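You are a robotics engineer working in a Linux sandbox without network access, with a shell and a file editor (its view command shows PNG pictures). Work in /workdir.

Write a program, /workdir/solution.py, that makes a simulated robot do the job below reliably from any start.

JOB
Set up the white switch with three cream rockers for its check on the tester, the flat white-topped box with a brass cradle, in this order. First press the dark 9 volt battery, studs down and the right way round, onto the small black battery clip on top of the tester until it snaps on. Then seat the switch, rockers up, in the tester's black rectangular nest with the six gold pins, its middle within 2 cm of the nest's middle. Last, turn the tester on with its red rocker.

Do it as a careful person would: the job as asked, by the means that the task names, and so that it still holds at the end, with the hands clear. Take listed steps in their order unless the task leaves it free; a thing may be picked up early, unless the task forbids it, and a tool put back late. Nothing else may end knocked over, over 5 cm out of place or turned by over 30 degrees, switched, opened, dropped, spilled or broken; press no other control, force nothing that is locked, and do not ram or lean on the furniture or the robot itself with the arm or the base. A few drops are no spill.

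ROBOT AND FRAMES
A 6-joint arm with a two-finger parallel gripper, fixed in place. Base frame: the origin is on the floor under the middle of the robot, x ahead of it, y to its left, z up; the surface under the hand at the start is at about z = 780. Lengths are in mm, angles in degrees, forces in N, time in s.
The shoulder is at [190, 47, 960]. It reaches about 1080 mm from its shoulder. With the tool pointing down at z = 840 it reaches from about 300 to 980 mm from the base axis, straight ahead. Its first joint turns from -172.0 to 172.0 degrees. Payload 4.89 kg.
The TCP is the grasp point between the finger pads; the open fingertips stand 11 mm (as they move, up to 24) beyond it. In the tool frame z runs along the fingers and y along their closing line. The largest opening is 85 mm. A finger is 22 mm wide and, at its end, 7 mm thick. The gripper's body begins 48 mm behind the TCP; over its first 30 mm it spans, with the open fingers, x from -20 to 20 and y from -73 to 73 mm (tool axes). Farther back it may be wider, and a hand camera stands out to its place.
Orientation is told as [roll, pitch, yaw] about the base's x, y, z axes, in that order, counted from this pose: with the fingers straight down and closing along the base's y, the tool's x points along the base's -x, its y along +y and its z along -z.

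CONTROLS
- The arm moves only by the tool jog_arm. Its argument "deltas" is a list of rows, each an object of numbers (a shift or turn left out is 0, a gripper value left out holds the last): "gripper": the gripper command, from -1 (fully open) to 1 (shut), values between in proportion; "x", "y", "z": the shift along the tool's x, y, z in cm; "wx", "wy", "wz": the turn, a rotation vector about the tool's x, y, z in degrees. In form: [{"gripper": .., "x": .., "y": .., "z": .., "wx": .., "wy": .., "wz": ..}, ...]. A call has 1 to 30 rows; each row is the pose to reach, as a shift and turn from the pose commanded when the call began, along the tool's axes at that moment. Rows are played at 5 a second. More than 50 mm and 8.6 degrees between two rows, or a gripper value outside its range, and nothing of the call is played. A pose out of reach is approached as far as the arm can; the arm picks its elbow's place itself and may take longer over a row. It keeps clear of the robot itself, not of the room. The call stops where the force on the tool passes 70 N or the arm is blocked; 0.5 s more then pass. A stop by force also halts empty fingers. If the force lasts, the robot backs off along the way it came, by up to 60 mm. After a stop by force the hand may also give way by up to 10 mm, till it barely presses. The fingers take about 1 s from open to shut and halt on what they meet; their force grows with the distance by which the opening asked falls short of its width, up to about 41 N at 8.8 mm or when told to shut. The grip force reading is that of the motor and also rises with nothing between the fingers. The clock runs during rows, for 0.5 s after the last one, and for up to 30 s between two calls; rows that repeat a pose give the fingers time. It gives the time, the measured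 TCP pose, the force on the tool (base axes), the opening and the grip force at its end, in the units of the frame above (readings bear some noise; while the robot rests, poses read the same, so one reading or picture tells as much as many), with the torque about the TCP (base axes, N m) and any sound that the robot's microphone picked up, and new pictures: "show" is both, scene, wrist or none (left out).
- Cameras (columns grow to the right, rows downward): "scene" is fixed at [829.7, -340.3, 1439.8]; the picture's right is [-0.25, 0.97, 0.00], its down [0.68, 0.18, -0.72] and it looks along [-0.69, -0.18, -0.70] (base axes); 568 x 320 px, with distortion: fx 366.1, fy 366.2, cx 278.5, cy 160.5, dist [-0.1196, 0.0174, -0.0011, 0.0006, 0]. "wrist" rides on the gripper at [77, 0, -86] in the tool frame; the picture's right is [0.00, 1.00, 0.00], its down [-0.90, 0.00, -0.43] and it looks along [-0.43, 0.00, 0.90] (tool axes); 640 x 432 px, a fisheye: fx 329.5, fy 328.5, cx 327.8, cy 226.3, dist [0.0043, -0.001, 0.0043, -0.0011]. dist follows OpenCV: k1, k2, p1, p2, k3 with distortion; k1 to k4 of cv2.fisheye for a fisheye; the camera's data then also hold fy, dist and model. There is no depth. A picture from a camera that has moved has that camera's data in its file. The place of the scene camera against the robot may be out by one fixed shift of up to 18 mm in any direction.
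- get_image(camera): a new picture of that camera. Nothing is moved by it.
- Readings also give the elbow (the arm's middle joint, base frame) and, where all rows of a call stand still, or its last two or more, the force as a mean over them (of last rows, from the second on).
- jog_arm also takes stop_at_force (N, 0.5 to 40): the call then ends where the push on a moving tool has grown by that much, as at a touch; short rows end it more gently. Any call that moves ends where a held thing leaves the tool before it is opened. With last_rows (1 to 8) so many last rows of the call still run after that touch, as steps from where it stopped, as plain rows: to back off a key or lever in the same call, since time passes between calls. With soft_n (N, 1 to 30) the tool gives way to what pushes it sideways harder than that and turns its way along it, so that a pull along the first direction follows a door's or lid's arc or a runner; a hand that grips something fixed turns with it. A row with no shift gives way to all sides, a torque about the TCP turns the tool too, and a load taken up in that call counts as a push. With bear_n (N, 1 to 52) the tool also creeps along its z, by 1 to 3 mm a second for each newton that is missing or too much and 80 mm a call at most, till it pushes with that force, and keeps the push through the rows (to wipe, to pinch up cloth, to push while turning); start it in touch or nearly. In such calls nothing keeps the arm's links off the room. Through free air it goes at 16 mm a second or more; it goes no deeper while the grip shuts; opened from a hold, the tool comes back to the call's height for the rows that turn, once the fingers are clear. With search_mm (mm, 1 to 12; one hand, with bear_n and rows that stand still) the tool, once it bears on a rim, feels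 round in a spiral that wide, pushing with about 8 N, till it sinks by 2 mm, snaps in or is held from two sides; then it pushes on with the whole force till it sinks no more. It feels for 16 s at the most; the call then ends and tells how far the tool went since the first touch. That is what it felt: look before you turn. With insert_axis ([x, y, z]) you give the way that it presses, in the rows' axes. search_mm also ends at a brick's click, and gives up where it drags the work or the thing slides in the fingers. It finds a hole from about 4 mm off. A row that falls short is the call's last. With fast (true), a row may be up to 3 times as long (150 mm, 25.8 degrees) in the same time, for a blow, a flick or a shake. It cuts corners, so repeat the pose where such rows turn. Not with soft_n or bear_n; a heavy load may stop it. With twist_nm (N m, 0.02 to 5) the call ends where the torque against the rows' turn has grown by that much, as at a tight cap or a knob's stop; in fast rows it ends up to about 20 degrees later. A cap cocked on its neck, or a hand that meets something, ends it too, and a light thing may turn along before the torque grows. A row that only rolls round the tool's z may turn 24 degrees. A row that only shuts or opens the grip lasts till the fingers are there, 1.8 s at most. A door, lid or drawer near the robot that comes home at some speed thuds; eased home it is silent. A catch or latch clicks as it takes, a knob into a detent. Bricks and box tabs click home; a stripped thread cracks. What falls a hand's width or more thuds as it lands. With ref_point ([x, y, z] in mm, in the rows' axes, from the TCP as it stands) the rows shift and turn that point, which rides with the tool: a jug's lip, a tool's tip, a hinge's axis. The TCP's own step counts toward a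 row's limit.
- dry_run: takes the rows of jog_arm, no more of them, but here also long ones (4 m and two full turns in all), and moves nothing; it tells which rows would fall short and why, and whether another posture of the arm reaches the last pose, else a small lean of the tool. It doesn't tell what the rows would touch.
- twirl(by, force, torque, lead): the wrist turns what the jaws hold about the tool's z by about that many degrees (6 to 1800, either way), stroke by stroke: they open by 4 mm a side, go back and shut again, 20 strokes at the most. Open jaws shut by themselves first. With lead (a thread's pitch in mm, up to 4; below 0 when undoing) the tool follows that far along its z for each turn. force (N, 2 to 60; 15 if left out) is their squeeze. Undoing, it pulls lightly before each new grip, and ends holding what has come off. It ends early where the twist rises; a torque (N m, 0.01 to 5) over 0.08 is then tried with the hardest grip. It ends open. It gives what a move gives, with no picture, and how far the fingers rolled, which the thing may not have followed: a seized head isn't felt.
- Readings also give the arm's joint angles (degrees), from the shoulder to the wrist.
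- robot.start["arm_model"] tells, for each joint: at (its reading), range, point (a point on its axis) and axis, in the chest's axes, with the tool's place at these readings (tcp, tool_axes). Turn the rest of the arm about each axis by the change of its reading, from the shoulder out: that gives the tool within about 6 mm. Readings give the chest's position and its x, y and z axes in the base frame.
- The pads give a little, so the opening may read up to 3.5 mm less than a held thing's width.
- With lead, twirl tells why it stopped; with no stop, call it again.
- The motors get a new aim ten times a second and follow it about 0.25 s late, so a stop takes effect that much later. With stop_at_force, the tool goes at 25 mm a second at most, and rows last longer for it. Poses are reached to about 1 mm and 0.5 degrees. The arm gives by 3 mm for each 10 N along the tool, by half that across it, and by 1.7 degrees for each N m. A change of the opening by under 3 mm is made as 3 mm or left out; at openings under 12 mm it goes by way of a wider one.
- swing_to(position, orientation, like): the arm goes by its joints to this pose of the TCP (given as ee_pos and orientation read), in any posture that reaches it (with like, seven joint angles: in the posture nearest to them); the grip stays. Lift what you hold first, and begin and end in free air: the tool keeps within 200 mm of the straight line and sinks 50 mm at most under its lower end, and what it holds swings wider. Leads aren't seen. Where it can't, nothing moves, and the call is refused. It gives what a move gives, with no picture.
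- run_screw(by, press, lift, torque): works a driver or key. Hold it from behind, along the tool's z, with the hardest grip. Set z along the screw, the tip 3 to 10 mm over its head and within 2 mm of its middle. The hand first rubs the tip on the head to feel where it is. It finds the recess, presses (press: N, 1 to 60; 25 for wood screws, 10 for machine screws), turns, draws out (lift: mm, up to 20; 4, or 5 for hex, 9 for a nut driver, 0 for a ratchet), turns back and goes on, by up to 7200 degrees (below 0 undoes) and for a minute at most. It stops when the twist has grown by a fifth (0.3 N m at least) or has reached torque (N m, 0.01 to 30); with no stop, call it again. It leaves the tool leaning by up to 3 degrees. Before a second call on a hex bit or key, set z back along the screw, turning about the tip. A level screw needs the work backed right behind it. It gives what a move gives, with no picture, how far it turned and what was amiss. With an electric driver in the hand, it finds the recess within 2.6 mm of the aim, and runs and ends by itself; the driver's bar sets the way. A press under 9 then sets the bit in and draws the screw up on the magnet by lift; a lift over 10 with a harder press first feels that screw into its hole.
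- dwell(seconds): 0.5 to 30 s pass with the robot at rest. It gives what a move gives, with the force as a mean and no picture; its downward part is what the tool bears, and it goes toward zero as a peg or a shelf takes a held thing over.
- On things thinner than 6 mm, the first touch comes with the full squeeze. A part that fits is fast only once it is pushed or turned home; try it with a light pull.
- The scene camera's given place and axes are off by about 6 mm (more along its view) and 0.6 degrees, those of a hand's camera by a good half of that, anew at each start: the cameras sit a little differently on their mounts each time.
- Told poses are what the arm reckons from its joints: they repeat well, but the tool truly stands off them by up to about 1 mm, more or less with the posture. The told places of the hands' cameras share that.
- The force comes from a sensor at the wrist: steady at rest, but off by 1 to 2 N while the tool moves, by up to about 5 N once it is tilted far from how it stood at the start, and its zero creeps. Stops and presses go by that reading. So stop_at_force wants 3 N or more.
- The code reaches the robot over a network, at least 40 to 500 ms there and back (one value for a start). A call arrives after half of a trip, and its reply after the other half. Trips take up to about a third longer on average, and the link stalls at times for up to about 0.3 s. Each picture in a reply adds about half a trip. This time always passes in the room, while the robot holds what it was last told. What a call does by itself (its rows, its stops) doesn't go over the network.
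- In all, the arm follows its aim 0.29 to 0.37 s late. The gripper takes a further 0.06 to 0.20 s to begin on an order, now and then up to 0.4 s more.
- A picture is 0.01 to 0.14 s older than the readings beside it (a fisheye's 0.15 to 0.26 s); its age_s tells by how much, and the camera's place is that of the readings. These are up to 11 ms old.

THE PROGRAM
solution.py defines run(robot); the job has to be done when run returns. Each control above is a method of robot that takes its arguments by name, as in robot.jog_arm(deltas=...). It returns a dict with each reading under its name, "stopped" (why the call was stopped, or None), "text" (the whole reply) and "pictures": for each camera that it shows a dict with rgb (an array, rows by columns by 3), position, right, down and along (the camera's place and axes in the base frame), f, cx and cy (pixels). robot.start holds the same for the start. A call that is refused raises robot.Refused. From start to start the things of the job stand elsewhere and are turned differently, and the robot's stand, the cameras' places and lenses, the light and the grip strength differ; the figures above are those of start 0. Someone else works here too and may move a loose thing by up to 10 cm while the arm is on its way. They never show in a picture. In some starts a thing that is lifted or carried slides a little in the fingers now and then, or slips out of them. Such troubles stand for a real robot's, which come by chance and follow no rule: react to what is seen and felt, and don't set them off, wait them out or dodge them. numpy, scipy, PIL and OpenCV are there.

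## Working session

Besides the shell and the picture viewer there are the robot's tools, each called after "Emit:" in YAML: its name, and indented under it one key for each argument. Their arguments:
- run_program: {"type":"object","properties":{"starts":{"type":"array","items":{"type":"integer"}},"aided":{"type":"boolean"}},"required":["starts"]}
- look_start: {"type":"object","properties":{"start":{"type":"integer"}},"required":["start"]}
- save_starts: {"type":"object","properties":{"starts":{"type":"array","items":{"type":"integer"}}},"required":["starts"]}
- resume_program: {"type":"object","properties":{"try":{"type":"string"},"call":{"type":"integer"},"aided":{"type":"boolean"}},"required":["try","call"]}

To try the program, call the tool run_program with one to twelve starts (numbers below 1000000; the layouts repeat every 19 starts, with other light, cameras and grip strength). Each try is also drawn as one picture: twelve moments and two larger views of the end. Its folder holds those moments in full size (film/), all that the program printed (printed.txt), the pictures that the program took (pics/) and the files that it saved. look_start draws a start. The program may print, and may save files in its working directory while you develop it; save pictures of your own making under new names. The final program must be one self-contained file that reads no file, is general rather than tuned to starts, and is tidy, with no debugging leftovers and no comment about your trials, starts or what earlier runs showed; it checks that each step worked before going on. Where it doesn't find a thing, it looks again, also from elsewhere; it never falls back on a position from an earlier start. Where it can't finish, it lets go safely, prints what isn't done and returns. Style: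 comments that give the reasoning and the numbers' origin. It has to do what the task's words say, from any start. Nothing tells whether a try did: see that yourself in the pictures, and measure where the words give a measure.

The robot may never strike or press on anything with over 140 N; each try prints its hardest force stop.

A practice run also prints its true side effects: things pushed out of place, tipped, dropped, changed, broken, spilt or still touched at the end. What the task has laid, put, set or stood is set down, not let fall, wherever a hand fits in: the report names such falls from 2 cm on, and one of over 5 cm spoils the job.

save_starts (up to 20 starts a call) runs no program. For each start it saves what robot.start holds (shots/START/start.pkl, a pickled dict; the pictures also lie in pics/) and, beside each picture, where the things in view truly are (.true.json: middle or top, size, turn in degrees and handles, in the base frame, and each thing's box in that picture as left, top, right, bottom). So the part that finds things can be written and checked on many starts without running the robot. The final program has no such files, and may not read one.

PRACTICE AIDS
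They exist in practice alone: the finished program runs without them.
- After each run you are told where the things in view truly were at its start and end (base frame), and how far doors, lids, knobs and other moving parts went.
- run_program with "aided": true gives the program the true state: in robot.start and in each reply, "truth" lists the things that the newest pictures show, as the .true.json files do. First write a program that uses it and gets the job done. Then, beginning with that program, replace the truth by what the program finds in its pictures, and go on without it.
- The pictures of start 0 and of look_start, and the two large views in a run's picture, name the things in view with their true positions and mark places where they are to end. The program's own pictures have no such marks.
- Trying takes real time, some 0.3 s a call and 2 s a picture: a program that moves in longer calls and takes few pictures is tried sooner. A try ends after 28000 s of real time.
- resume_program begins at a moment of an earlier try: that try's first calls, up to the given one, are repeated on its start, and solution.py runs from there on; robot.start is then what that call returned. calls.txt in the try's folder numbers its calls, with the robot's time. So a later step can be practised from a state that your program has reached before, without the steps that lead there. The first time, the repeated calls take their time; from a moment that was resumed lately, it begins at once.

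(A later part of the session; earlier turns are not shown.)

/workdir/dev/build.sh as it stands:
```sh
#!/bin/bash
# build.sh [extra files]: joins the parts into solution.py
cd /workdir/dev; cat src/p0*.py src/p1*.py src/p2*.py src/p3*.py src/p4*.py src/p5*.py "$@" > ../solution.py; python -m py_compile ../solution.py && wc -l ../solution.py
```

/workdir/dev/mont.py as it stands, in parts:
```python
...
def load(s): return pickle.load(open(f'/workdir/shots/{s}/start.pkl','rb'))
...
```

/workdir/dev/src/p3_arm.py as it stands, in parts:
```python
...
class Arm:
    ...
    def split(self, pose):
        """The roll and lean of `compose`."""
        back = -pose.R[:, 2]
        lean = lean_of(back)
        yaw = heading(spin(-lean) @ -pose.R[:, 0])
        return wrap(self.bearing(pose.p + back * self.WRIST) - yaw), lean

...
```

Emit:
run_program:
  starts: [39,40,41,42,43,44,45,46,47,48]

```text
start 39: the program ran to its end; ended at 291 s after 146 calls; force stops 0; side effects: none; picture: runs/034_start39/film.png
truly, at the start (base frame, mm): continuity tester middle [438.0, -589.0, 810.0], turned 66.0 degrees; white triple switch middle [396.0, -828.0, 792.0], turned 177.0 degrees; tester nest top [403.0, -650.0, 816.0], turned 66.0 degrees; tester power switch middle [515.0, -532.0, 819.0], turned to -7.0 degrees (shut -7.0, open 7.0); short red wire middle [-17.0, -695.0, 782.0], turned 154.0 degrees; orange combination pliers middle [-45.0, -763.0, 789.0], turned -69.0 degrees; pliers handle middle [-75.0, -753.0, 789.0], turned to 0.0 degrees (shut 0.0, open 30.0); light blue cable middle [-109.0, -826.0, 788.0]; 9 volt battery middle [250.0, -580.0, 803.0], turned 180.0 degrees; white cable middle [-150.0, -854.0, 792.0]
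truly, at the end (base frame, mm): continuity tester middle [437.0, -589.0, 810.0], turned 66.0 degrees; white triple switch middle [402.0, -650.0, 828.0], turned -114.0 degrees; tester nest top [402.0, -650.0, 816.0], turned 66.0 degrees; tester power switch middle [514.0, -531.0, 819.0], turned to 7.0 degrees (shut -7.0, open 7.0); white switch second rocker middle [402.0, -650.0, 840.0], turned to 7.0 degrees (shut -7.0, open 7.0); white switch first rocker middle [420.0, -658.0, 840.0], turned to -7.0 degrees (shut -7.0, open 7.0); white switch third rocker middle [384.0, -642.0, 840.0], turned to 7.0 degrees (shut -7.0, open 7.0); 9 volt battery middle [434.0, -493.0, 841.0], turned 66.0 degrees; cream surface socket middle [558.0, -799.0, 800.0], turned -174.0 degrees; single-stripped white lead middle [237.0, -815.0, 782.0], turned 102.0 degrees; clear-handled screwdriver middle [195.0, -834.0, 788.0], turned -73.0 degrees; single-stripped blue lead middle [220.0, -862.0, 782.0], turned 89.0 degrees; short green wire middle [363.0, -963.0, 812.0], turned 170.0 degrees; hooked white wire middle [274.0, -911.0, 782.0], turned 29.0 degrees; short green wire middle [359.0, -968.0, 811.0], turned -135.0 degrees; short white wire middle [295.0, -963.0, 829.0], turned -59.0 degrees
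truly, parts that move: tester power switch turns from -7 (shut) to 7 (open) degrees: -7 at the start, -7 to 7 on the way, 7 at the end; pliers handle turns from 0 (shut) to 30 (open) degrees: 0 at the start, 0 to 0 on the way, 0 at the end; white switch third rocker turns from -7 (shut) to 7 (open) degrees: 7 at the start, 7 to 7 on the way, 7 at the end; white switch second rocker turns from -7 (shut) to 7 (open) degrees: 7 at the start, 7 to 7 on the way, 7 at the end; white switch first rocker turns from -7 (shut) to 7 (open) degrees: -7 at the start, -7 to -7 on the way, -7 at the end; sprung contact pin slides from 0 (shut) to 2 (open) mm: -0 at the start, -0 to -0 on the way, -0 at the end; live terminal screw turns from 0 (shut) to 540 (open) degrees: 0 at the start, 0 to 0 on the way, 0 at the end; earth terminal screw turns from 0 (shut) to 540 (open) degrees: 0 at the start, 0 to 0 on the way, 0 at the end
Done: find the tester
Done: snap the battery onto the clip
Done: seat the switch in the nest
Done: turn the tester on

start 40: the program ran to its end; ended at 233 s after 148 calls; force stops 0; side effects: none; picture: runs/034_start40/film.png
truly, at the start (base frame, mm): continuity tester middle [598.0, -529.0, 810.0], turned -24.0 degrees; white triple switch middle [333.0, -751.0, 792.0], turned 177.0 degrees; tester nest top [537.0, -493.0, 816.0], turned -24.0 degrees; tester power switch middle [655.0, -607.0, 819.0], turned to -7.0 degrees (shut -7.0, open 7.0); short red wire middle [-16.0, -595.0, 782.0], turned 154.0 degrees; orange combination pliers middle [-45.0, -663.0, 789.0], turned -69.0 degrees; pliers handle middle [-75.0, -653.0, 789.0], turned to 0.0 degrees (shut 0.0, open 30.0); light blue cable middle [-109.0,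 -726.0, 788.0]; short red wire middle [-4.0, -750.0, 782.0], turned 63.0 degrees; 9 volt battery middle [250.0, -480.0, 803.0], turned 180.0 degrees; white cable middle [-150.0, -754.0, 792.0]; blue insulation offcut middle [2.0, -775.0, 782.0], turned 40.0 degrees; clear-handled screwdriver middle [195.0, -734.0, 788.0], turned -73.0 degrees; short red wire middle [36.0, -784.0, 781.0], turned -149.0 degrees; copper snippet middle [4.0, -797.0, 781.0], turned -168.0 degrees; short red wire middle [-15.0, -820.0, 782.0], turned 177.0 degrees
truly, at the end (base frame, mm): continuity tester middle [598.0, -529.0, 810.0], turned -24.0 degrees; white triple switch middle [538.0, -493.0, 828.0], turned 156.0 degrees; tester nest top [538.0, -493.0, 816.0], turned -24.0 degrees; tester power switch middle [656.0, -606.0, 819.0], turned to 7.0 degrees (shut -7.0, open 7.0); white switch second rocker middle [538.0, -493.0, 840.0], turned to 7.0 degrees (shut -7.0, open 7.0); white switch first rocker middle [530.0, -510.0, 840.0], turned to -7.0 degrees (shut -7.0, open 7.0); white switch third rocker middle [546.0, -475.0, 840.0], turned to 7.0 degrees (shut -7.0, open 7.0); 9 volt battery middle [695.0, -527.0, 841.0], turned -24.0 degrees; cream surface socket middle [558.0, -699.0, 800.0], turned -174.0 degrees; tall blue housing middle [885.0, -615.0, 812.0], turned 166.0 degrees; white triple socket middle [598.0, -863.0, 800.0], turned 173.0 degrees
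truly, parts that move: tester power switch turns from -7 (shut) to 7 (open) degrees: -7 at the start, -7 to 7 on the way, 7 at the end; pliers handle turns from 0 (shut) to 30 (open) degrees: 0 at the start, 0 to 0 on the way, 0 at the end; white switch third rocker turns from -7 (shut) to 7 (open) degrees: 7 at the start, 7 to 7 on the way, 7 at the end; white switch second rocker turns from -7 (shut) to 7 (open) degrees: 7 at the start, 7 to 7 on the way, 7 at the end; white switch first rocker turns from -7 (shut) to 7 (open) degrees: -7 at the start, -7 to -7 on the way, -7 at the end; sprung contact pin slides from 0 (shut) to 2 (open) mm: -0 at the start, -0 to -0 on the way, -0 at the end; earth terminal screw turns from 0 (shut) to 540 (open) degrees: 0 at the start, 0 to 0 on the way, 0 at the end; neutral terminal screw turns from 0 (shut) to 540 (open) degrees: 0 at the start, 0 to 0 on the way, 0 at the end
Done: find the tester
Done: snap the battery onto the clip
Done: seat the switch in the nest
Done: turn the tester on

start 41: the program ran to its end; ended at 274 s after 144 calls; force stops 0; side effects: none; picture: runs/034_start41/film.png
truly, at the start (base frame, mm): continuity tester middle [418.0, -580.0, 810.0], turned 84.0 degrees; white triple switch middle [433.0, -787.0, 792.0], turned 177.0 degrees; tester nest top [403.0, -649.0, 816.0], turned 84.0 degrees; tester power switch middle [474.0, -502.0, 819.0], turned to -7.0 degrees (shut -7.0, open 7.0); 9 volt battery middle [250.0, -530.0, 803.0], turned 180.0 degrees; short red wire middle [-16.0, -645.0, 782.0], turned 154.0 degrees; clear-handled screwdriver middle [195.0, -784.0, 788.0], turned -73.0 degrees; single-stripped white lead middle [237.0, -765.0, 782.0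], turned 102.0 degrees
truly, at the end (base frame, mm): continuity tester middle [417.0, -580.0, 810.0], turned 84.0 degrees; white triple switch middle [402.0, -648.0, 828.0], turned -96.0 degrees; tester nest top [402.0, -649.0, 816.0], turned 84.0 degrees; tester power switch middle [473.0, -502.0, 819.0], turned to 7.0 degrees (shut -7.0, open 7.0); white switch second rocker middle [402.0, -648.0, 840.0], turned to 7.0 degrees (shut -7.0, open 7.0); white switch first rocker middle [421.0, -650.0, 840.0], turned to -7.0 degrees (shut -7.0, open 7.0); white switch third rocker middle [383.0, -646.0, 840.0], turned to 7.0 degrees (shut -7.0, open 7.0); 9 volt battery middle [386.0, -489.0, 841.0], turned 83.0 degrees; cream surface socket middle [558.0, -749.0, 800.0], turned -174.0 degrees; single-stripped white lead middle [237.0, -765.0, 782.0], turned 102.0 degrees; clear-handled screwdriver middle [195.0, -784.0, 788.0], turned -73.0 degrees; single-stripped blue lead middle [220.0, -812.0, 782.0], turned 89.0 degrees; short green wire middle [362.0, -904.0, 811.0], turned 176.0 degrees; short green wire middle [349.0, -900.0, 806.0], turned 173.0 degrees; short green wire middle [339.0, -893.0, 799.0], turned -179.0 degrees; short green wire middle [366.0, -909.0, 806.0], turned 178.0 degrees
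truly, parts that move: tester power switch turns from -7 (shut) to 7 (open) degrees: -7 at the start, -7 to 7 on the way, 7 at the end; white switch third rocker turns from -7 (shut) to 7 (open) degrees: 7 at the start, 7 to 7 on the way, 7 at the end; white switch second rocker turns from -7 (shut) to 7 (open) degrees: 7 at the start, 7 to 7 on the way, 7 at the end; white switch first rocker turns from -7 (shut) to 7 (open) degrees: -7 at the start, -7 to -7 on the way, -7 at the end; pliers handle turns from 0 (shut) to 30 (open) degrees: 0 at the start, 0 to 0 on the way, 0 at the end; earth terminal screw turns from 0 (shut) to 540 (open) degrees: 0 at the start, 0 to 0 on the way, 0 at the end; live terminal screw turns from 0 (shut) to 540 (open) degrees: 0 at the start, 0 to 0 on the way, 0 at the end; sprung contact pin slides from 0 (shut) to 2 (open) mm: -0 at the start, -0 to -0 on the way, -0 at the end
Done: find the tester
Done: snap the battery onto the clip
Done: seat the switch in the nest
Done: turn the tester on

start 42: the program ran to its end; ended at 408 s after 208 calls; force stops 0; side effects: none; picture: runs/034_start42/film.png
truly, at the start (base frame, mm): continuity tester middle [470.0, -454.0, 810.0], turned 76.0 degrees; white triple switch middle [323.0, -675.0, 792.0], turned 177.0 degrees; tester nest top [446.0, -520.0, 816.0], turned 76.0 degrees; short red wire middle [-16.0, -645.0, 782.0], turned 154.0 degrees; orange combination pliers middle [-45.0, -713.0, 789.0], turned -69.0 degrees; 9 volt battery middle [250.0, -530.0, 803.0], turned 180.0 degrees; pliers handle middle [-75.0, -703.0, 789.0], turned to 0.0 degrees (shut 0.0, open 30.0); light blue cable middle [-109.0, -776.0, 788.0]; clear-handled screwdriver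 middle [195.0, -784.0, 788.0], turned -73.0 degrees; short red wire middle [-4.0, -800.0, 782.0], turned 63.0 degrees; red insulation offcut middle [47.0, -805.0, 782.0], turned 46.0 degrees; copper snippet middle [60.0, -813.0, 781.0], turned 163.0 degrees; white switch third rocker middle [324.0, -656.0, 804.0], turned to 7.0 degrees (shut -7.0, open 7.0); blue insulation offcut middle [2.0, -825.0, 782.0], turned 40.0 degrees; single-stripped white lead middle [237.0, -765.0, 782.0], turned 102.0 degrees; white switch second rocker middle [323.0, -675.0, 804.0], turned to 7.0 degrees (shut -7.0, open 7.0)
truly, at the end (base frame, mm): continuity tester middle [470.0, -454.0, 810.0], turned 76.0 degrees; white triple switch middle [446.0, -521.0, 828.0], turned -104.0 degrees; tester nest top [446.0, -520.0, 816.0], turned 76.0 degrees; tester power switch middle [537.0, -384.0, 819.0], turned to 7.0 degrees (shut -7.0, open 7.0); white switch second rocker middle [446.0, -521.0, 840.0], turned to 7.0 degrees (shut -7.0, open 7.0); white switch first rocker middle [465.0, -525.0, 840.0], turned to -7.0 degrees (shut -7.0, open 7.0); white switch third rocker middle [427.0, -516.0, 840.0], turned to 7.0 degrees (shut -7.0, open 7.0); 9 volt battery middle [451.0, -360.0, 841.0], turned 76.0 degrees; cream surface socket middle [558.0, -749.0, 800.0], turned -174.0 degrees
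truly, parts that move: pliers handle turns from 0 (shut) to 30 (open) degrees: 0 at the start, 0 to 0 on the way, 0 at the end; white switch third rocker turns from -7 (shut) to 7 (open) degrees: 7 at the start, 7 to 7 on the way, 7 at the end; white switch second rocker turns from -7 (shut) to 7 (open) degrees: 7 at the start, 7 to 7 on the way, 7 at the end; white switch first rocker turns from -7 (shut) to 7 (open) degrees: -7 at the start, -7 to -7 on the way, -7 at the end; tester power switch turns from -7 (shut) to 7 (open) degrees: -7 at the start, -7 to 7 on the way, 7 at the end; sprung contact pin slides from 0 (shut) to 2 (open) mm: -0 at the start, -0 to -0 on the way, -0 at the end
Done: find the tester
Done: snap the battery onto the clip
Done: seat the switch in the nest
Done: turn the tester on

start 43: the program ran to its end; ended at 255 s after 115 calls; force stops 0; side effects: none; picture: runs/034_start43/film.png
truly, at the start (base frame, mm): continuity tester middle [355.0, -557.0, 810.0], turned 111.0 degrees; white triple switch middle [298.0, -788.0, 792.0], turned 177.0 degrees; tester nest top [373.0, -625.0, 816.0], turned 111.0 degrees; tester power switch middle [370.0, -462.0, 819.0], turned to -7.0 degrees (shut -7.0, open 7.0); short red wire middle [-66.0, -645.0, 782.0], turned 154.0 degrees; orange combination pliers middle [-95.0, -713.0, 789.0], turned -69.0 degrees; pliers handle middle [-125.0, -703.0, 789.0], turned to 0.0 degrees (shut 0.0, open 30.0); short red wire middle [-54.0, -800.0, 782.0], turned 63.0 degrees; light blue cable middle [-159.0, -776.0, 788.0]; 9 volt battery middle [200.0, -530.0, 803.0], turned 180.0 degrees; clear-handled screwdriver middle [145.0, -784.0, 788.0], turned -73.0 degrees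; blue insulation offcut middle [-48.0, -825.0, 782.0], turned 40.0 degrees; short red wire middle [-14.0, -834.0, 781.0], turned -149.0 degrees; copper snippet middle [-46.0, -847.0, 781.0], turned -168.0 degrees; white cable middle [-200.0, -804.0, 792.0]; single-stripped white lead middle [187.0, -765.0, 782.0], turned 102.0 degrees
truly, at the end (base frame, mm): continuity tester middle [355.0, -557.0, 810.0], turned 111.0 degrees; white triple switch middle [373.0, -625.0, 828.0], turned 111.0 degrees; tester nest top [373.0, -625.0, 816.0], turned 111.0 degrees; tester power switch middle [370.0, -462.0, 819.0], turned to 7.0 degrees (shut -7.0, open 7.0); white switch second rocker middle [373.0, -625.0, 840.0], turned to 7.0 degrees (shut -7.0, open 7.0); white switch third rocker middle [391.0, -618.0, 840.0], turned to 7.0 degrees (shut -7.0, open 7.0); white switch first rocker middle [355.0, -632.0, 840.0], turned to -7.0 degrees (shut -7.0, open 7.0); 9 volt battery middle [286.0, -490.0, 841.0], turned 111.0 degrees; cream surface socket middle [508.0, -749.0, 800.0], turned -174.0 degrees; single-stripped white lead middle [187.0, -765.0, 782.0], turned 102.0 degrees; clear-handled screwdriver middle [145.0, -784.0, 788.0], turned -73.0 degrees; single-stripped blue lead middle [170.0, -812.0, 782.0], turned 89.0 degrees; short green wire middle [299.0, -900.0, 806.0], turned 173.0 degrees; hooked white wire middle [224.0, -861.0, 782.0], turned 29.0 degrees; short green wire middle [313.0, -913.0, 812.0], turned 170.0 degrees; short white wire middle [246.0, -913.0, 829.0], turned -59.0 degrees
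truly, parts that move: tester power switch turns from -7 (shut) to 7 (open) degrees: -7 at the start, -7 to 7 on the way, 7 at the end; pliers handle turns from 0 (shut) to 30 (open) degrees: 0 at the start, 0 to 0 on the way, 0 at the end; white switch third rocker turns from -7 (shut) to 7 (open) degrees: 7 at the start, 7 to 7 on the way, 7 at the end; white switch second rocker turns from -7 (shut) to 7 (open) degrees: 7 at the start, 7 to 7 on the way, 7 at the end; white switch first rocker turns from -7 (shut) to 7 (open) degrees: -7 at the start, -7 to -7 on the way, -7 at the end; sprung contact pin slides from 0 (shut) to 2 (open) mm: -0 at the start, -0 to -0 on the way, -0 at the end; neutral terminal screw turns from 0 (shut) to 540 (open) degrees: 0 at the start, 0 to 0 on the way, 0 at the end; earth terminal screw turns from 0 (shut) to 540 (open) degrees: 0 at the start, 0 to 0 on the way, 0 at the end
Done: find the tester
Done: snap the battery onto the clip
Done: seat the switch in the nest
Done: turn the tester on

start 44: the program ran to its end; ended at 189 s after 111 calls; force stops 0; side effects: none; picture: runs/034_start44/film.png
truly, at the start (base frame, mm): continuity tester middle [588.0, -456.0, 810.0], turned 124.0 degrees; white triple switch middle [295.0, -721.0, 792.0], turned 177.0 degrees; tester nest top [621.0, -518.0, 816.0], turned 124.0 degrees; tester power switch middle [580.0, -360.0, 819.0], turned to -7.0 degrees (shut -7.0, open 7.0); 9 volt battery middle [250.0, -530.0, 803.0], turned 180.0 degrees; white switch third rocker middle [296.0, -702.0, 804.0], turned to 7.0 degrees (shut -7.0, open 7.0); white switch second rocker middle [295.0, -721.0, 804.0], turned to 7.0 degrees (shut -7.0, open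 7.0); white switch first rocker middle [294.0, -740.0, 804.0], turned to -7.0 degrees (shut -7.0, open 7.0)
truly, at the end (base frame, mm): continuity tester middle [588.0, -456.0, 810.0], turned 124.0 degrees; white triple switch middle [621.0, -518.0, 828.0], turned 124.0 degrees; tester nest top [621.0, -518.0, 816.0], turned 124.0 degrees; tester power switch middle [580.0, -360.0, 819.0], turned to 7.0 degrees (shut -7.0, open 7.0); white switch second rocker middle [621.0, -518.0, 840.0], turned to 7.0 degrees (shut -7.0, open 7.0); white switch third rocker middle [637.0, -507.0, 840.0], turned to 7.0 degrees (shut -7.0, open 7.0); white switch first rocker middle [605.0, -529.0, 840.0], turned to -7.0 degrees (shut -7.0, open 7.0); 9 volt battery middle [505.0, -407.0, 841.0], turned 125.0 degrees; cream surface socket middle [558.0, -749.0, 800.0], turned -174.0 degrees; tall blue housing middle [885.0, -665.0, 812.0], turned 166.0 degrees
truly, parts that move: tester power switch turns from -7 (shut) to 7 (open) degrees: -7 at the start, -7 to 7 on the way, 7 at the end; white switch third rocker turns from -7 (shut) to 7 (open) degrees: 7 at the start, 7 to 7 on the way, 7 at the end; white switch second rocker turns from -7 (shut) to 7 (open) degrees: 7 at the start, 7 to 7 on the way, 7 at the end; white switch first rocker turns from -7 (shut) to 7 (open) degrees: -7 at the start, -7 to -7 on the way, -7 at the end; neutral terminal screw turns from 0 (shut) to 540 (open) degrees: 0 at the start, 0 to 0 on the way, 0 at the end; pliers handle turns from 0 (shut) to 30 (open) degrees: 0 at the start, 0 to 0 on the way, 0 at the end
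Done: find the tester
Done: snap the battery onto the clip
Done: seat the switch in the nest
Done: turn the tester on

start 45: the program ran to its end; ended at 227 s after 147 calls; force stops 0; side effects: none; picture: runs/034_start45/film.png
truly, at the start (base frame, mm): continuity tester middle [526.0, -530.0, 810.0], turned 19.0 degrees; white triple switch middle [315.0, -729.0, 792.0], turned 177.0 degrees; tester nest top [457.0, -545.0, 816.0], turned 19.0 degrees; tester power switch middle [621.0, -548.0, 819.0], turned to -7.0 degrees (shut -7.0, open 7.0); 9 volt battery middle [250.0, -530.0, 803.0], turned 180.0 degrees; white switch third rocker middle [316.0, -710.0, 804.0], turned to 7.0 degrees (shut -7.0, open 7.0); white switch second rocker middle [315.0, -729.0, 804.0], turned to 7.0 degrees (shut -7.0, open 7.0); clear-handled screwdriver middle [195.0, -784.0, 788.0], turned -73.0 degrees; white switch first rocker middle [314.0, -748.0, 804.0], turned to -7.0 degrees (shut -7.0, open 7.0); single-stripped white lead middle [237.0, -765.0, 782.0], turned 102.0 degrees; short red wire middle [-16.0, -645.0, 782.0], turned 154.0 degrees; blue insulation offcut middle [52.0, -751.0, 782.0], turned 46.0 degrees; single-stripped blue lead middle [220.0, -812.0, 782.0], turned 89.0 degrees; copper snippet middle [52.0, -758.0, 781.0], turned -146.0 degrees; copper snippet middle [64.0, -772.0, 781.0], turned 41.0 degrees; orange combination pliers middle [-45.0, -713.0, 789.0], turned -69.0 degrees
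truly, at the end (base frame, mm): continuity tester middle [525.0, -528.0, 810.0], turned 19.0 degrees; white triple switch middle [456.0, -544.0, 828.0], turned -161.0 degrees; tester nest top [456.0, -543.0, 816.0], turned 19.0 degrees; tester power switch middle [619.0, -546.0, 819.0], turned to 7.0 degrees (shut -7.0, open 7.0); white switch second rocker middle [456.0, -544.0, 840.0], turned to 7.0 degrees (shut -7.0, open 7.0); white switch first rocker middle [462.0, -562.0, 840.0], turned to -7.0 degrees (shut -7.0, open 7.0); white switch third rocker middle [450.0, -525.0, 840.0], turned to 7.0 degrees (shut -7.0, open 7.0); 9 volt battery middle [594.0, -462.0, 841.0], turned 18.0 degrees; cream surface socket middle [558.0, -749.0, 800.0], turned -174.0 degrees; single-stripped white lead middle [237.0, -765.0, 782.0], turned 102.0 degrees; tall blue housing middle [885.0, -665.0, 812.0], turned 166.0 degrees
truly, parts that move: tester power switch turns from -7 (shut) to 7 (open) degrees: -7 at the start, -7 to 7 on the way, 7 at the end; white switch third rocker turns from -7 (shut) to 7 (open) degrees: 7 at the start, 7 to 7 on the way, 7 at the end; white switch second rocker turns from -7 (shut) to 7 (open) degrees: 7 at the start, 7 to 7 on the way, 7 at the end; white switch first rocker turns from -7 (shut) to 7 (open) degrees: -7 at the start, -7 to -7 on the way, -7 at the end; sprung contact pin slides from 0 (shut) to 2 (open) mm: -0 at the start, -0 to -0 on the way, -0 at the end; pliers handle turns from 0 (shut) to 30 (open) degrees: 0 at the start, 0 to 0 on the way, 0 at the end; earth terminal screw turns from 0 (shut) to 540 (open) degrees: 0 at the start, 0 to 0 on the way, 0 at the end; neutral terminal screw turns from 0 (shut) to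 540 (open) degrees: 0 at the start, 0 to 0 on the way, 0 at the end
Done: find the tester
Done: snap the battery onto the clip
Done: seat the switch in the nest
Done: turn the tester on

start 46: the program ran to its end; ended at 230 s after 114 calls; force stops 0; side effects: none; picture: runs/034_start46/film.png
truly, at the start (base frame, mm): continuity tester middle [436.0, -534.0, 810.0], turned 172.0 degrees; white triple switch middle [45.0, -740.0, 792.0], turned 177.0 degrees; tester nest top [504.0, -551.0, 816.0], turned 172.0 degrees; tester power switch middle [360.0, -475.0, 819.0], turned to -7.0 degrees (shut -7.0, open 7.0); 9 volt battery middle [200.0, -580.0, 803.0], turned 180.0 degrees; white switch third rocker middle [46.0, -721.0, 804.0], turned to 7.0 degrees (shut -7.0, open 7.0); white switch second rocker middle [45.0, -740.0, 804.0], turned to 7.0 degrees (shut -7.0, open 7.0); white switch first rocker middle [44.0, -759.0, 804.0], turned to -7.0 degrees (shut -7.0, open 7.0); short red wire middle [-66.0, -695.0, 782.0], turned 154.0 degrees; orange combination pliers middle [-95.0, -763.0, 789.0], turned -69.0 degrees; clear-handled screwdriver middle [145.0, -834.0, 788.0], turned -73.0 degrees; pliers handle middle [-125.0, -753.0, 789.0], turned to 0.0 degrees (shut 0.0, open 30.0); copper snippet middle [14.0, -822.0, 781.0], turned 41.0 degrees; single-stripped white lead middle [187.0, -815.0, 782.0], turned 102.0 degrees; red insulation offcut middle [51.0, -856.0, 782.0], turned 52.0 degrees; red insulation offcut middle [-3.0, -855.0, 782.0], turned 46.0 degrees
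truly, at the end (base frame, mm): continuity tester middle [436.0, -531.0, 810.0], turned 173.0 degrees; white triple switch middle [505.0, -548.0, 828.0], turned 173.0 degrees; tester nest top [505.0, -548.0, 816.0], turned 173.0 degrees; tester power switch middle [359.0, -473.0, 819.0], turned to 7.0 degrees (shut -7.0, open 7.0); white switch second rocker middle [505.0, -548.0, 840.0], turned to 7.0 degrees (shut -7.0, open 7.0); white switch third rocker middle [507.0, -529.0, 840.0], turned to 7.0 degrees (shut -7.0, open 7.0); white switch first rocker middle [502.0, -567.0, 840.0], turned to -7.0 degrees (shut -7.0, open 7.0); 9 volt battery middle [345.0, -561.0, 841.0], turned 173.0 degrees; cream surface socket middle [508.0, -799.0, 800.0], turned -174.0 degrees; single-stripped white lead middle [187.0, -815.0, 782.0], turned 102.0 degrees
truly, parts that move: tester power switch turns from -7 (shut) to 7 (open) degrees: -7 at the start, -7 to 7 on the way, 7 at the end; white switch third rocker turns from -7 (shut) to 7 (open) degrees: 7 at the start, 7 to 7 on the way, 7 at the end; white switch second rocker turns from -7 (shut) to 7 (open) degrees: 7 at the start, 7 to 7 on the way, 7 at the end; white switch first rocker turns from -7 (shut) to 7 (open) degrees: -7 at the start, -7 to -7 on the way, -7 at the end; pliers handle turns from 0 (shut) to 30 (open) degrees: 0 at the start, 0 to 0 on the way, 0 at the end; earth terminal screw turns from 0 (shut) to 540 (open) degrees: 0 at the start, 0 to 0 on the way, 0 at the end; live terminal screw turns from 0 (shut) to 540 (open) degrees: 0 at the start, 0 to 0 on the way, 0 at the end; neutral terminal screw turns from 0 (shut) to 540 (open) degrees: 0 at the start, 0 to 0 on the way, 0 at the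 end
Done: find the tester
Done: snap the battery onto the clip
Done: seat the switch in the nest
Done: turn the tester on

start 47: the program ran to its end; ended at 269 s after 144 calls; force stops 0; side effects: none; picture: runs/034_start47/film.png
truly, at the start (base frame, mm): continuity tester middle [603.0, -512.0, 810.0], turned 107.0 degrees; white triple switch middle [229.0, -652.0, 792.0], turned 177.0 degrees; tester nest top [617.0, -581.0, 816.0], turned 107.0 degrees; tester power switch middle [623.0, -418.0, 819.0], turned to -7.0 degrees (shut -7.0, open 7.0); 9 volt battery middle [250.0, -580.0, 803.0], turned 180.0 degrees; white switch third rocker middle [230.0, -633.0, 804.0], turned to 7.0 degrees (shut -7.0, open 7.0); white switch second rocker middle [229.0, -652.0, 804.0], turned to 7.0 degrees (shut -7.0, open 7.0); white switch first rocker middle [228.0, -671.0, 804.0], turned to -7.0 degrees (shut -7.0, open 7.0); short red wire middle [-16.0, -695.0, 782.0], turned 154.0 degrees; orange combination pliers middle [-45.0, -763.0, 789.0], turned -69.0 degrees; clear-handled screwdriver middle [195.0, -834.0, 788.0], turned -73.0 degrees; pliers handle middle [-75.0, -753.0, 789.0], turned to 0.0 degrees (shut 0.0, open 30.0); single-stripped white lead middle [237.0, -815.0, 782.0], turned 102.0 degrees
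truly, at the end (base frame, mm): continuity tester middle [603.0, -513.0, 810.0], turned 108.0 degrees; white triple switch middle [617.0, -582.0, 828.0], turned -72.0 degrees; tester nest top [617.0, -582.0, 816.0], turned 108.0 degrees; tester power switch middle [622.0, -418.0, 819.0], turned to 7.0 degrees (shut -7.0, open 7.0); white switch second rocker middle [617.0, -582.0, 840.0], turned to 7.0 degrees (shut -7.0, open 7.0); white switch first rocker middle [636.0, -576.0, 840.0], turned to -7.0 degrees (shut -7.0, open 7.0); white switch third rocker middle [599.0, -588.0, 840.0], turned to 7.0 degrees (shut -7.0, open 7.0); 9 volt battery middle [537.0, -443.0, 841.0], turned 108.0 degrees; cream surface socket middle [558.0, -799.0, 800.0], turned -174.0 degrees; tall blue housing middle [885.0, -715.0, 812.0], turned 166.0 degrees
truly, parts that move: tester power switch turns from -7 (shut) to 7 (open) degrees: -7 at the start, -7 to 7 on the way, 7 at the end; white switch third rocker turns from -7 (shut) to 7 (open) degrees: 7 at the start, 7 to 7 on the way, 7 at the end; white switch second rocker turns from -7 (shut) to 7 (open) degrees: 7 at the start, 7 to 7 on the way, 7 at the end; white switch first rocker turns from -7 (shut) to 7 (open) degrees: -7 at the start, -7 to -7 on the way, -7 at the end; pliers handle turns from 0 (shut) to 30 (open) degrees: 0 at the start, 0 to 0 on the way, 0 at the end; earth terminal screw turns from 0 (shut) to 540 (open) degrees: 0 at the start, 0 to 0 on the way, 0 at the end; neutral terminal screw turns from 0 (shut) to 540 (open) degrees: 0 at the start, 0 to 0 on the way, 0 at the end; live terminal screw turns from 0 (shut) to 540 (open) degrees: 0 at the start, 0 to 0 on the way, 0 at the end
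Done: find the tester
Done: snap the battery onto the clip
Done: seat the switch in the nest
Done: turn the tester on

start 48: the program ran to its end; ended at 193 s after 113 calls; force stops 0; side effects: none; picture: runs/034_start48/film.png
truly, at the start (base frame, mm): continuity tester middle [483.0, -526.0, 810.0], turned -110.0 degrees; white triple switch middle [122.0, -664.0, 792.0], turned 177.0 degrees; tester nest top [514.0, -463.0, 816.0], turned -110.0 degrees; tester power switch middle [410.0, -589.0, 819.0], turned to -7.0 degrees (shut -7.0, open 7.0); 9 volt battery middle [250.0, -580.0, 803.0], turned 180.0 degrees; white switch third rocker middle [123.0, -645.0, 804.0], turned to 7.0 degrees (shut -7.0, open 7.0); white switch second rocker middle [122.0, -664.0, 804.0], turned to 7.0 degrees (shut -7.0, open 7.0); white switch first rocker middle [121.0, -683.0, 804.0], turned to -7.0 degrees (shut -7.0, open 7.0); short red wire middle [-16.0, -695.0, 782.0], turned 154.0 degrees; clear-handled screwdriver middle [195.0, -834.0, 788.0], turned -73.0 degrees; single-stripped white lead middle [237.0, -815.0, 782.0], turned 102.0 degrees
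truly, at the end (base frame, mm): continuity tester middle [483.0, -525.0, 810.0], turned -110.0 degrees; white triple switch middle [514.0, -462.0, 828.0], turned -110.0 degrees; tester nest top [514.0, -462.0, 816.0], turned -110.0 degrees; tester power switch middle [410.0, -588.0, 819.0], turned to 7.0 degrees (shut -7.0, open 7.0); white switch second rocker middle [514.0, -462.0, 840.0], turned to 7.0 degrees (shut -7.0, open 7.0); white switch third rocker middle [496.0, -455.0, 840.0], turned to 7.0 degrees (shut -7.0, open 7.0); white switch first rocker middle [532.0, -469.0, 840.0], turned to -7.0 degrees (shut -7.0, open 7.0); 9 volt battery middle [492.0, -621.0, 841.0], turned -110.0 degrees; cream surface socket middle [558.0, -799.0, 800.0], turned -174.0 degrees; single-stripped white lead middle [237.0, -815.0, 782.0], turned 102.0 degrees
truly, parts that move: tester power switch turns from -7 (shut) to 7 (open) degrees: -7 at the start, -7 to 7 on the way, 7 at the end; white switch third rocker turns from -7 (shut) to 7 (open) degrees: 7 at the start, 7 to 7 on the way, 7 at the end; white switch second rocker turns from -7 (shut) to 7 (open) degrees: 7 at the start, 7 to 7 on the way, 7 at the end; white switch first rocker turns from -7 (shut) to 7 (open) degrees: -7 at the start, -7 to -7 on the way, -7 at the end; earth terminal screw turns from 0 (shut) to 540 (open) degrees: 0 at the start, 0 to 0 on the way, 0 at the end; live terminal screw turns from 0 (shut) to 540 (open) degrees: 0 at the start, 0 to 0 on the way, 0 at the end; neutral terminal screw turns from 0 (shut) to 540 (open) degrees: 0 at the start, 0 to 0 on the way, 0 at the end; lamp terminal screw turns from 0 (shut) to 540 (open) degrees: 0 at the start, 0 to 0 on the way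, 0 at the end
Done: find the tester
Done: snap the battery onto the clip
Done: seat the switch in the nest
Done: turn the tester on
```

```bash
cd /workdir && cmp solution.py runs/034_start39/solution.py && echo same && cp solution.py dev/clean_v5.py; grep -n "DEBUG\|open(\|pickle\|truth" solution.py; ls runs/034_start42 runs/034_start42/film; ls runs/034_start42/pics | head -8; for d in runs/034_start*; do echo "$d calls=$(wc -l < $d/calls.txt) pics=$(ls $d/pics/*.png 2>/dev/null | wc -l) dry=$(grep -c dry_run $d/calls.txt)"; done; cat runs/034_start42/printed.txt; head -c 900 $(ls runs/034_start42/pics/*.json | sed -n 5p)
```

```text
same
runs/034_start42:
calls.txt
film
film.png
pics
printed.txt
solution.py

runs/034_start42/film:
00_0s.png
01_19s.png
02_46s.png
03_82s.png
04_110s.png
05_136s.png
06_163s.png
07_204s.png
08_243s.png
09_289s.png
10_360s.png
11_408s.png
000_scene.json
000_scene.png
000_wrist.json
000_wrist.png
004_wrist.json
004_wrist.png
008_wrist.json
008_wrist.png
runs/034_start39 calls=146 pics=36 dry=28
runs/034_start40 calls=148 pics=36 dry=30
runs/034_start41 calls=144 pics=36 dry=28
runs/034_start42 calls=208 pics=51 dry=32
runs/034_start43 calls=115 pics=29 dry=23
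runs/034_start44 calls=111 pics=29 dry=23
runs/034_start45 calls=147 pics=36 dry=28
runs/034_start46 calls=114 pics=29 dry=23
runs/034_start47 calls=144 pics=36 dry=28
runs/034_start48 calls=113 pics=29 dry=23
Done: find the tester
Done: snap the battery onto the clip
Done: seat the switch in the nest
Done: turn the tester on
{"position": [496.8, -422.5, 1102.9], "right": [0.7578, -0.6525, 0.0001], "down": [-0.5888, -0.6839, 0.4308], "along": [-0.281, -0.3266, -0.9025], "f": 329.5, "cx": 327.8, "cy": 226.3, "fy": 328.5, "dist": [0.0043, -0.001, 0.0043, -0.0011], "model": "fisheye", "age_s": 0.185}
```

View /workdir/runs/034_start42/film.png

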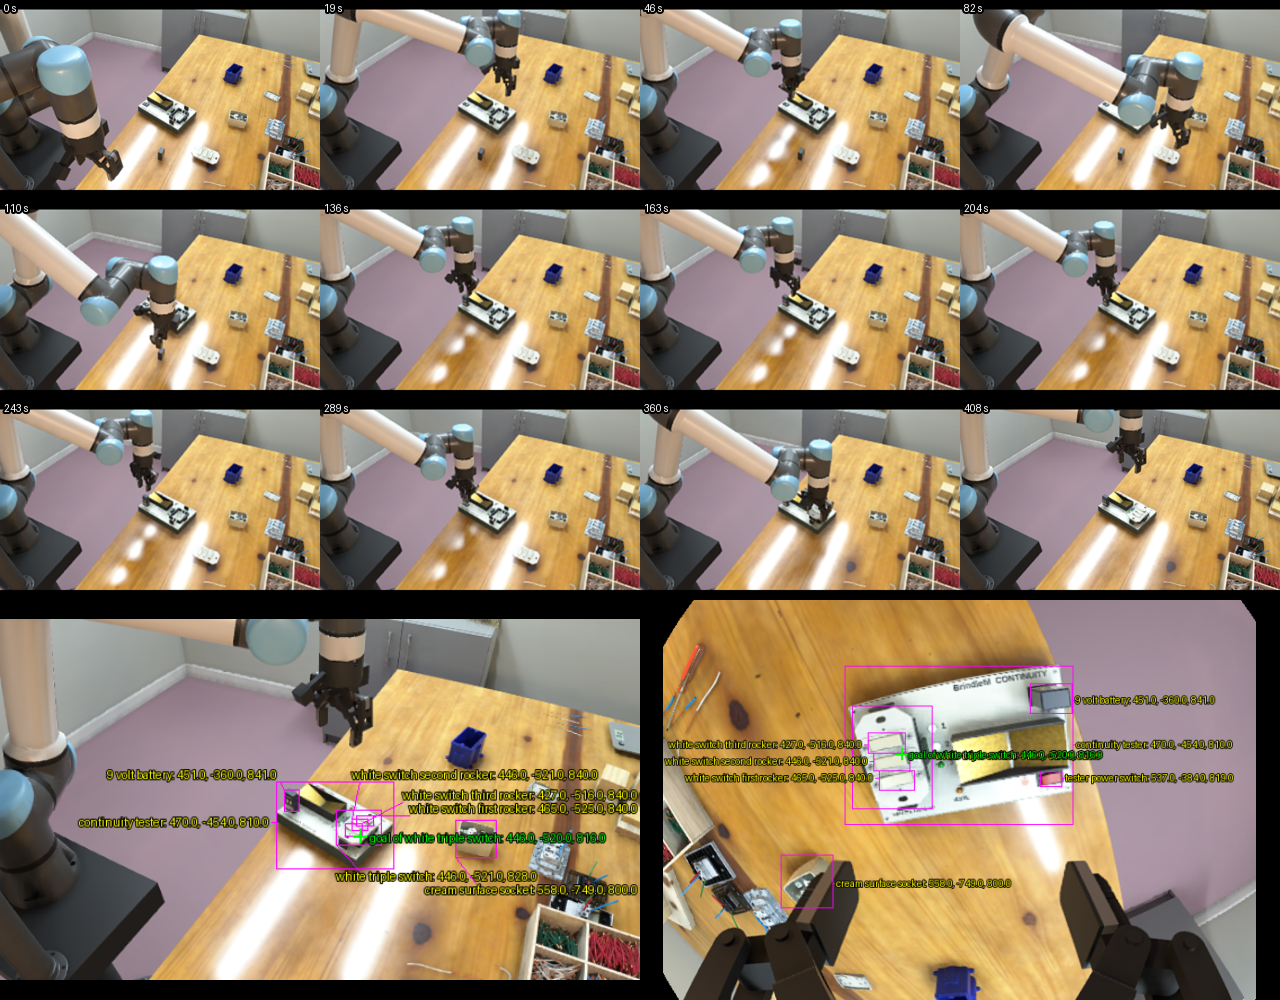

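```bash
cd /workdir/runs/034_start42 && ls pics/*wrist.png | sed 's/.*\///; s/_wrist.png//' | tr '\n' ' '; echo; awk '$2>105 && $2<310 {printf "%s:%s:%s ", $1, $2, substr($4,1,3)}' calls.txt; python - <<'EOF'
import glob, json, cv2, numpy as np
t={int(l.split()[0]):float(l.split()[1]) for l in open('calls.txt')}
ims=[]
for f in sorted(glob.glob('pics/*_wrist.png')):
    n=int(f.split('/')[1][:3]); im=cv2.imread(f)
    j=json.load(open(f[:-4]+'.json'))
    im=cv2.resize(im[120:400,170:490],(213,187)); cv2.putText(im,f"{n} z{j['position'][2]:.0f}",(2,14),0,0.5,(0,0,255),2); ims.append(im)
ims=ims[8:44]
while len(ims)%6: ims.append(ims[0]*0)
cv2.imwrite('/workdir/dev/a.png',np.vstack([np.hstack(ims[k:k+6]) for k in range(0,len(ims),6)]))
EOF
```

```text
000 004 008 012 016 020 030 034 038 042 048 054 058 060 071 075 078 088 092 097 102 104 110 112 118 120 126 130 136 145 148 153 157 162 168 171 179 183 186 197 200 205 210 213 216 227 230 233 240 244 
34:105.1:jog 35:106.8:jog 36:107.2:get 37:109.6:jog 38:113.9:jog 39:115.7:jog 40:116.3:get 41:118.4:jog 42:122.0:jog 43:122.5:get 44:125.2:jog 45:125.7:get 46:127.5:jog 47:129.0:jog 48:130.5:jog 49:132.9:jog 50:134.6:jog 51:136.5:jog 52:137.2:dry 53:139.1:jog 54:139.6:get 55:140.3:dry 56:144.0:jog 57:144.5:get 58:145.3:dry 59:147.2:jog 60:147.7:get 61:151.7:jog 62:153.8:jog 63:156.1:jog 64:157.6:jog 65:158.4:dry 66:159.0:dry 67:162.8:jog 68:163.3:get 69:165.5:jog 70:168.6:jog 71:170.2:jog 72:170.8:get 73:172.5:jog 74:177.6:jog 75:179.6:jog 76:180.1:get 77:182.2:jog 78:183.8:jog 79:185.5:jog 80:186.0:get 81:188.4:jog 82:188.9:get 83:190.8:jog 84:192.3:jog 85:194.0:jog 86:195.6:jog 87:196.1:get 88:198.4:jog 89:198.9:get 90:200.9:jog 91:202.4:jog 92:204.0:jog 93:205.6:jog 94:206.1:get 95:208.5:jog 96:209.0:get 97:211.0:jog 98:212.4:jog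 99:214.1:jog 100:215.7:jog 101:216.2:get 102:218.5:jog 103:220.3:jog 104:222.0:jog 105:222.4:get 106:224.7:jog 107:226.0:jog 108:231.1:jog 109:233.2:jog 110:233.6:get 111:235.7:jog 112:237.2:jog 113:239.2:jog 114:240.9:jog 115:242.9:jog 116:243.3:dry 117:245.8:jog 118:246.2:get 119:247.1:dry 120:250.7:jog 121:251.1:get 122:252.4:dry 123:252.9:dry 124:257.4:jog 125:257.9:get 126:260.4:jog 127:263.5:jog 128:265.2:jog 129:265.7:get 130:267.4:jog 131:272.5:jog 132:274.6:jog 133:275.0:get 134:277.2:jog 135:278.7:jog 136:280.1:jog 137:284.0:jog 138:285.7:jog 139:286.2:get 140:288.6:jog 141:289.1:get 142:291.0:jog 143:292.5:jog 144:295.1:jog 145:296.6:jog 146:298.5:jog 147:298.9:dry 148:300.8:jog 149:301.2:get 150:302.1:dry 151:305.6:jog 152:306.0:get 153:307.0:dry 154:308.9:jog 155:309.3:get 
```

View /workdir/dev/a.png

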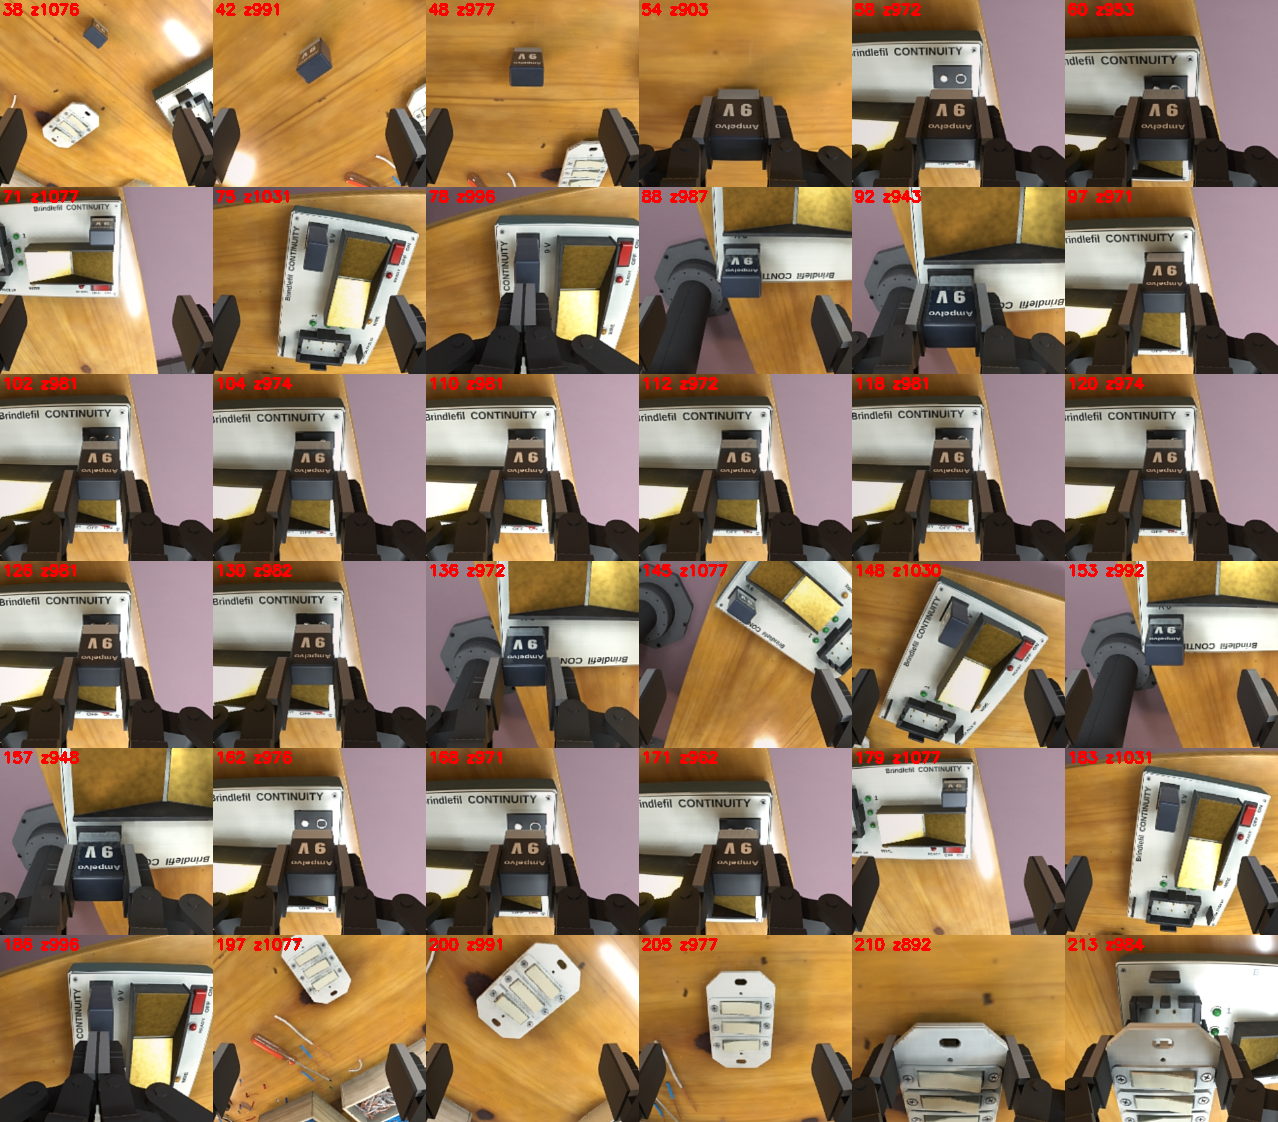

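```bash
cd /workdir/dev && ./build.sh src/debug.py
```

```text
1562 ../solution.py
```

Emit:
run_program:
  starts: [42]
  aided: true

```text
start 42: the program ran to its end; ended at 337 s after 171 calls; force stops 0; side effects: none; picture: runs/035_start42/film.png
truly, at the start (base frame, mm): continuity tester middle [470.0, -454.0, 810.0], turned 76.0 degrees; white triple switch middle [323.0, -675.0, 792.0], turned 177.0 degrees; tester nest top [446.0, -520.0, 816.0], turned 76.0 degrees; short red wire middle [-16.0, -645.0, 782.0], turned 154.0 degrees; orange combination pliers middle [-45.0, -713.0, 789.0], turned -69.0 degrees; 9 volt battery middle [250.0, -530.0, 803.0], turned 180.0 degrees; pliers handle middle [-75.0, -703.0, 789.0], turned to 0.0 degrees (shut 0.0, open 30.0); light blue cable middle [-109.0, -776.0, 788.0]; clear-handled screwdriver middle [195.0, -784.0, 788.0], turned -73.0 degrees; short red wire middle [-4.0, -800.0, 782.0], turned 63.0 degrees; red insulation offcut middle [47.0, -805.0, 782.0], turned 46.0 degrees; copper snippet middle [60.0, -813.0, 781.0], turned 163.0 degrees; white switch third rocker middle [324.0, -656.0, 804.0], turned to 7.0 degrees (shut -7.0, open 7.0); blue insulation offcut middle [2.0, -825.0, 782.0], turned 40.0 degrees; single-stripped white lead middle [237.0, -765.0, 782.0], turned 102.0 degrees; white switch second rocker middle [323.0, -675.0, 804.0], turned to 7.0 degrees (shut -7.0, open 7.0)
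truly, at the end (base frame, mm): continuity tester middle [469.0, -454.0, 810.0], turned 76.0 degrees; white triple switch middle [445.0, -520.0, 828.0], turned -104.0 degrees; tester nest top [445.0, -520.0, 816.0], turned 76.0 degrees; tester power switch middle [536.0, -384.0, 819.0], turned to 7.0 degrees (shut -7.0, open 7.0); white switch second rocker middle [445.0, -520.0, 840.0], turned to 7.0 degrees (shut -7.0, open 7.0); white switch first rocker middle [464.0, -525.0, 840.0], turned to -7.0 degrees (shut -7.0, open 7.0); white switch third rocker middle [426.0, -515.0, 840.0], turned to 7.0 degrees (shut -7.0, open 7.0); 9 volt battery middle [450.0, -360.0, 841.0], turned 76.0 degrees; cream surface socket middle [558.0, -749.0, 800.0], turned -174.0 degrees
truly, parts that move: pliers handle turns from 0 (shut) to 30 (open) degrees: 0 at the start, 0 to 0 on the way, 0 at the end; white switch third rocker turns from -7 (shut) to 7 (open) degrees: 7 at the start, 7 to 7 on the way, 7 at the end; white switch second rocker turns from -7 (shut) to 7 (open) degrees: 7 at the start, 7 to 7 on the way, 7 at the end; white switch first rocker turns from -7 (shut) to 7 (open) degrees: -7 at the start, -7 to -7 on the way, -7 at the end; tester power switch turns from -7 (shut) to 7 (open) degrees: -7 at the start, -7 to 7 on the way, 7 at the end; sprung contact pin slides from 0 (shut) to 2 (open) mm: -0 at the start, -0 to -0 on the way, -0 at the end
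Done: find the tester
Done: snap the battery onto the clip
Done: seat the switch in the nest
Done: turn the tester on
```

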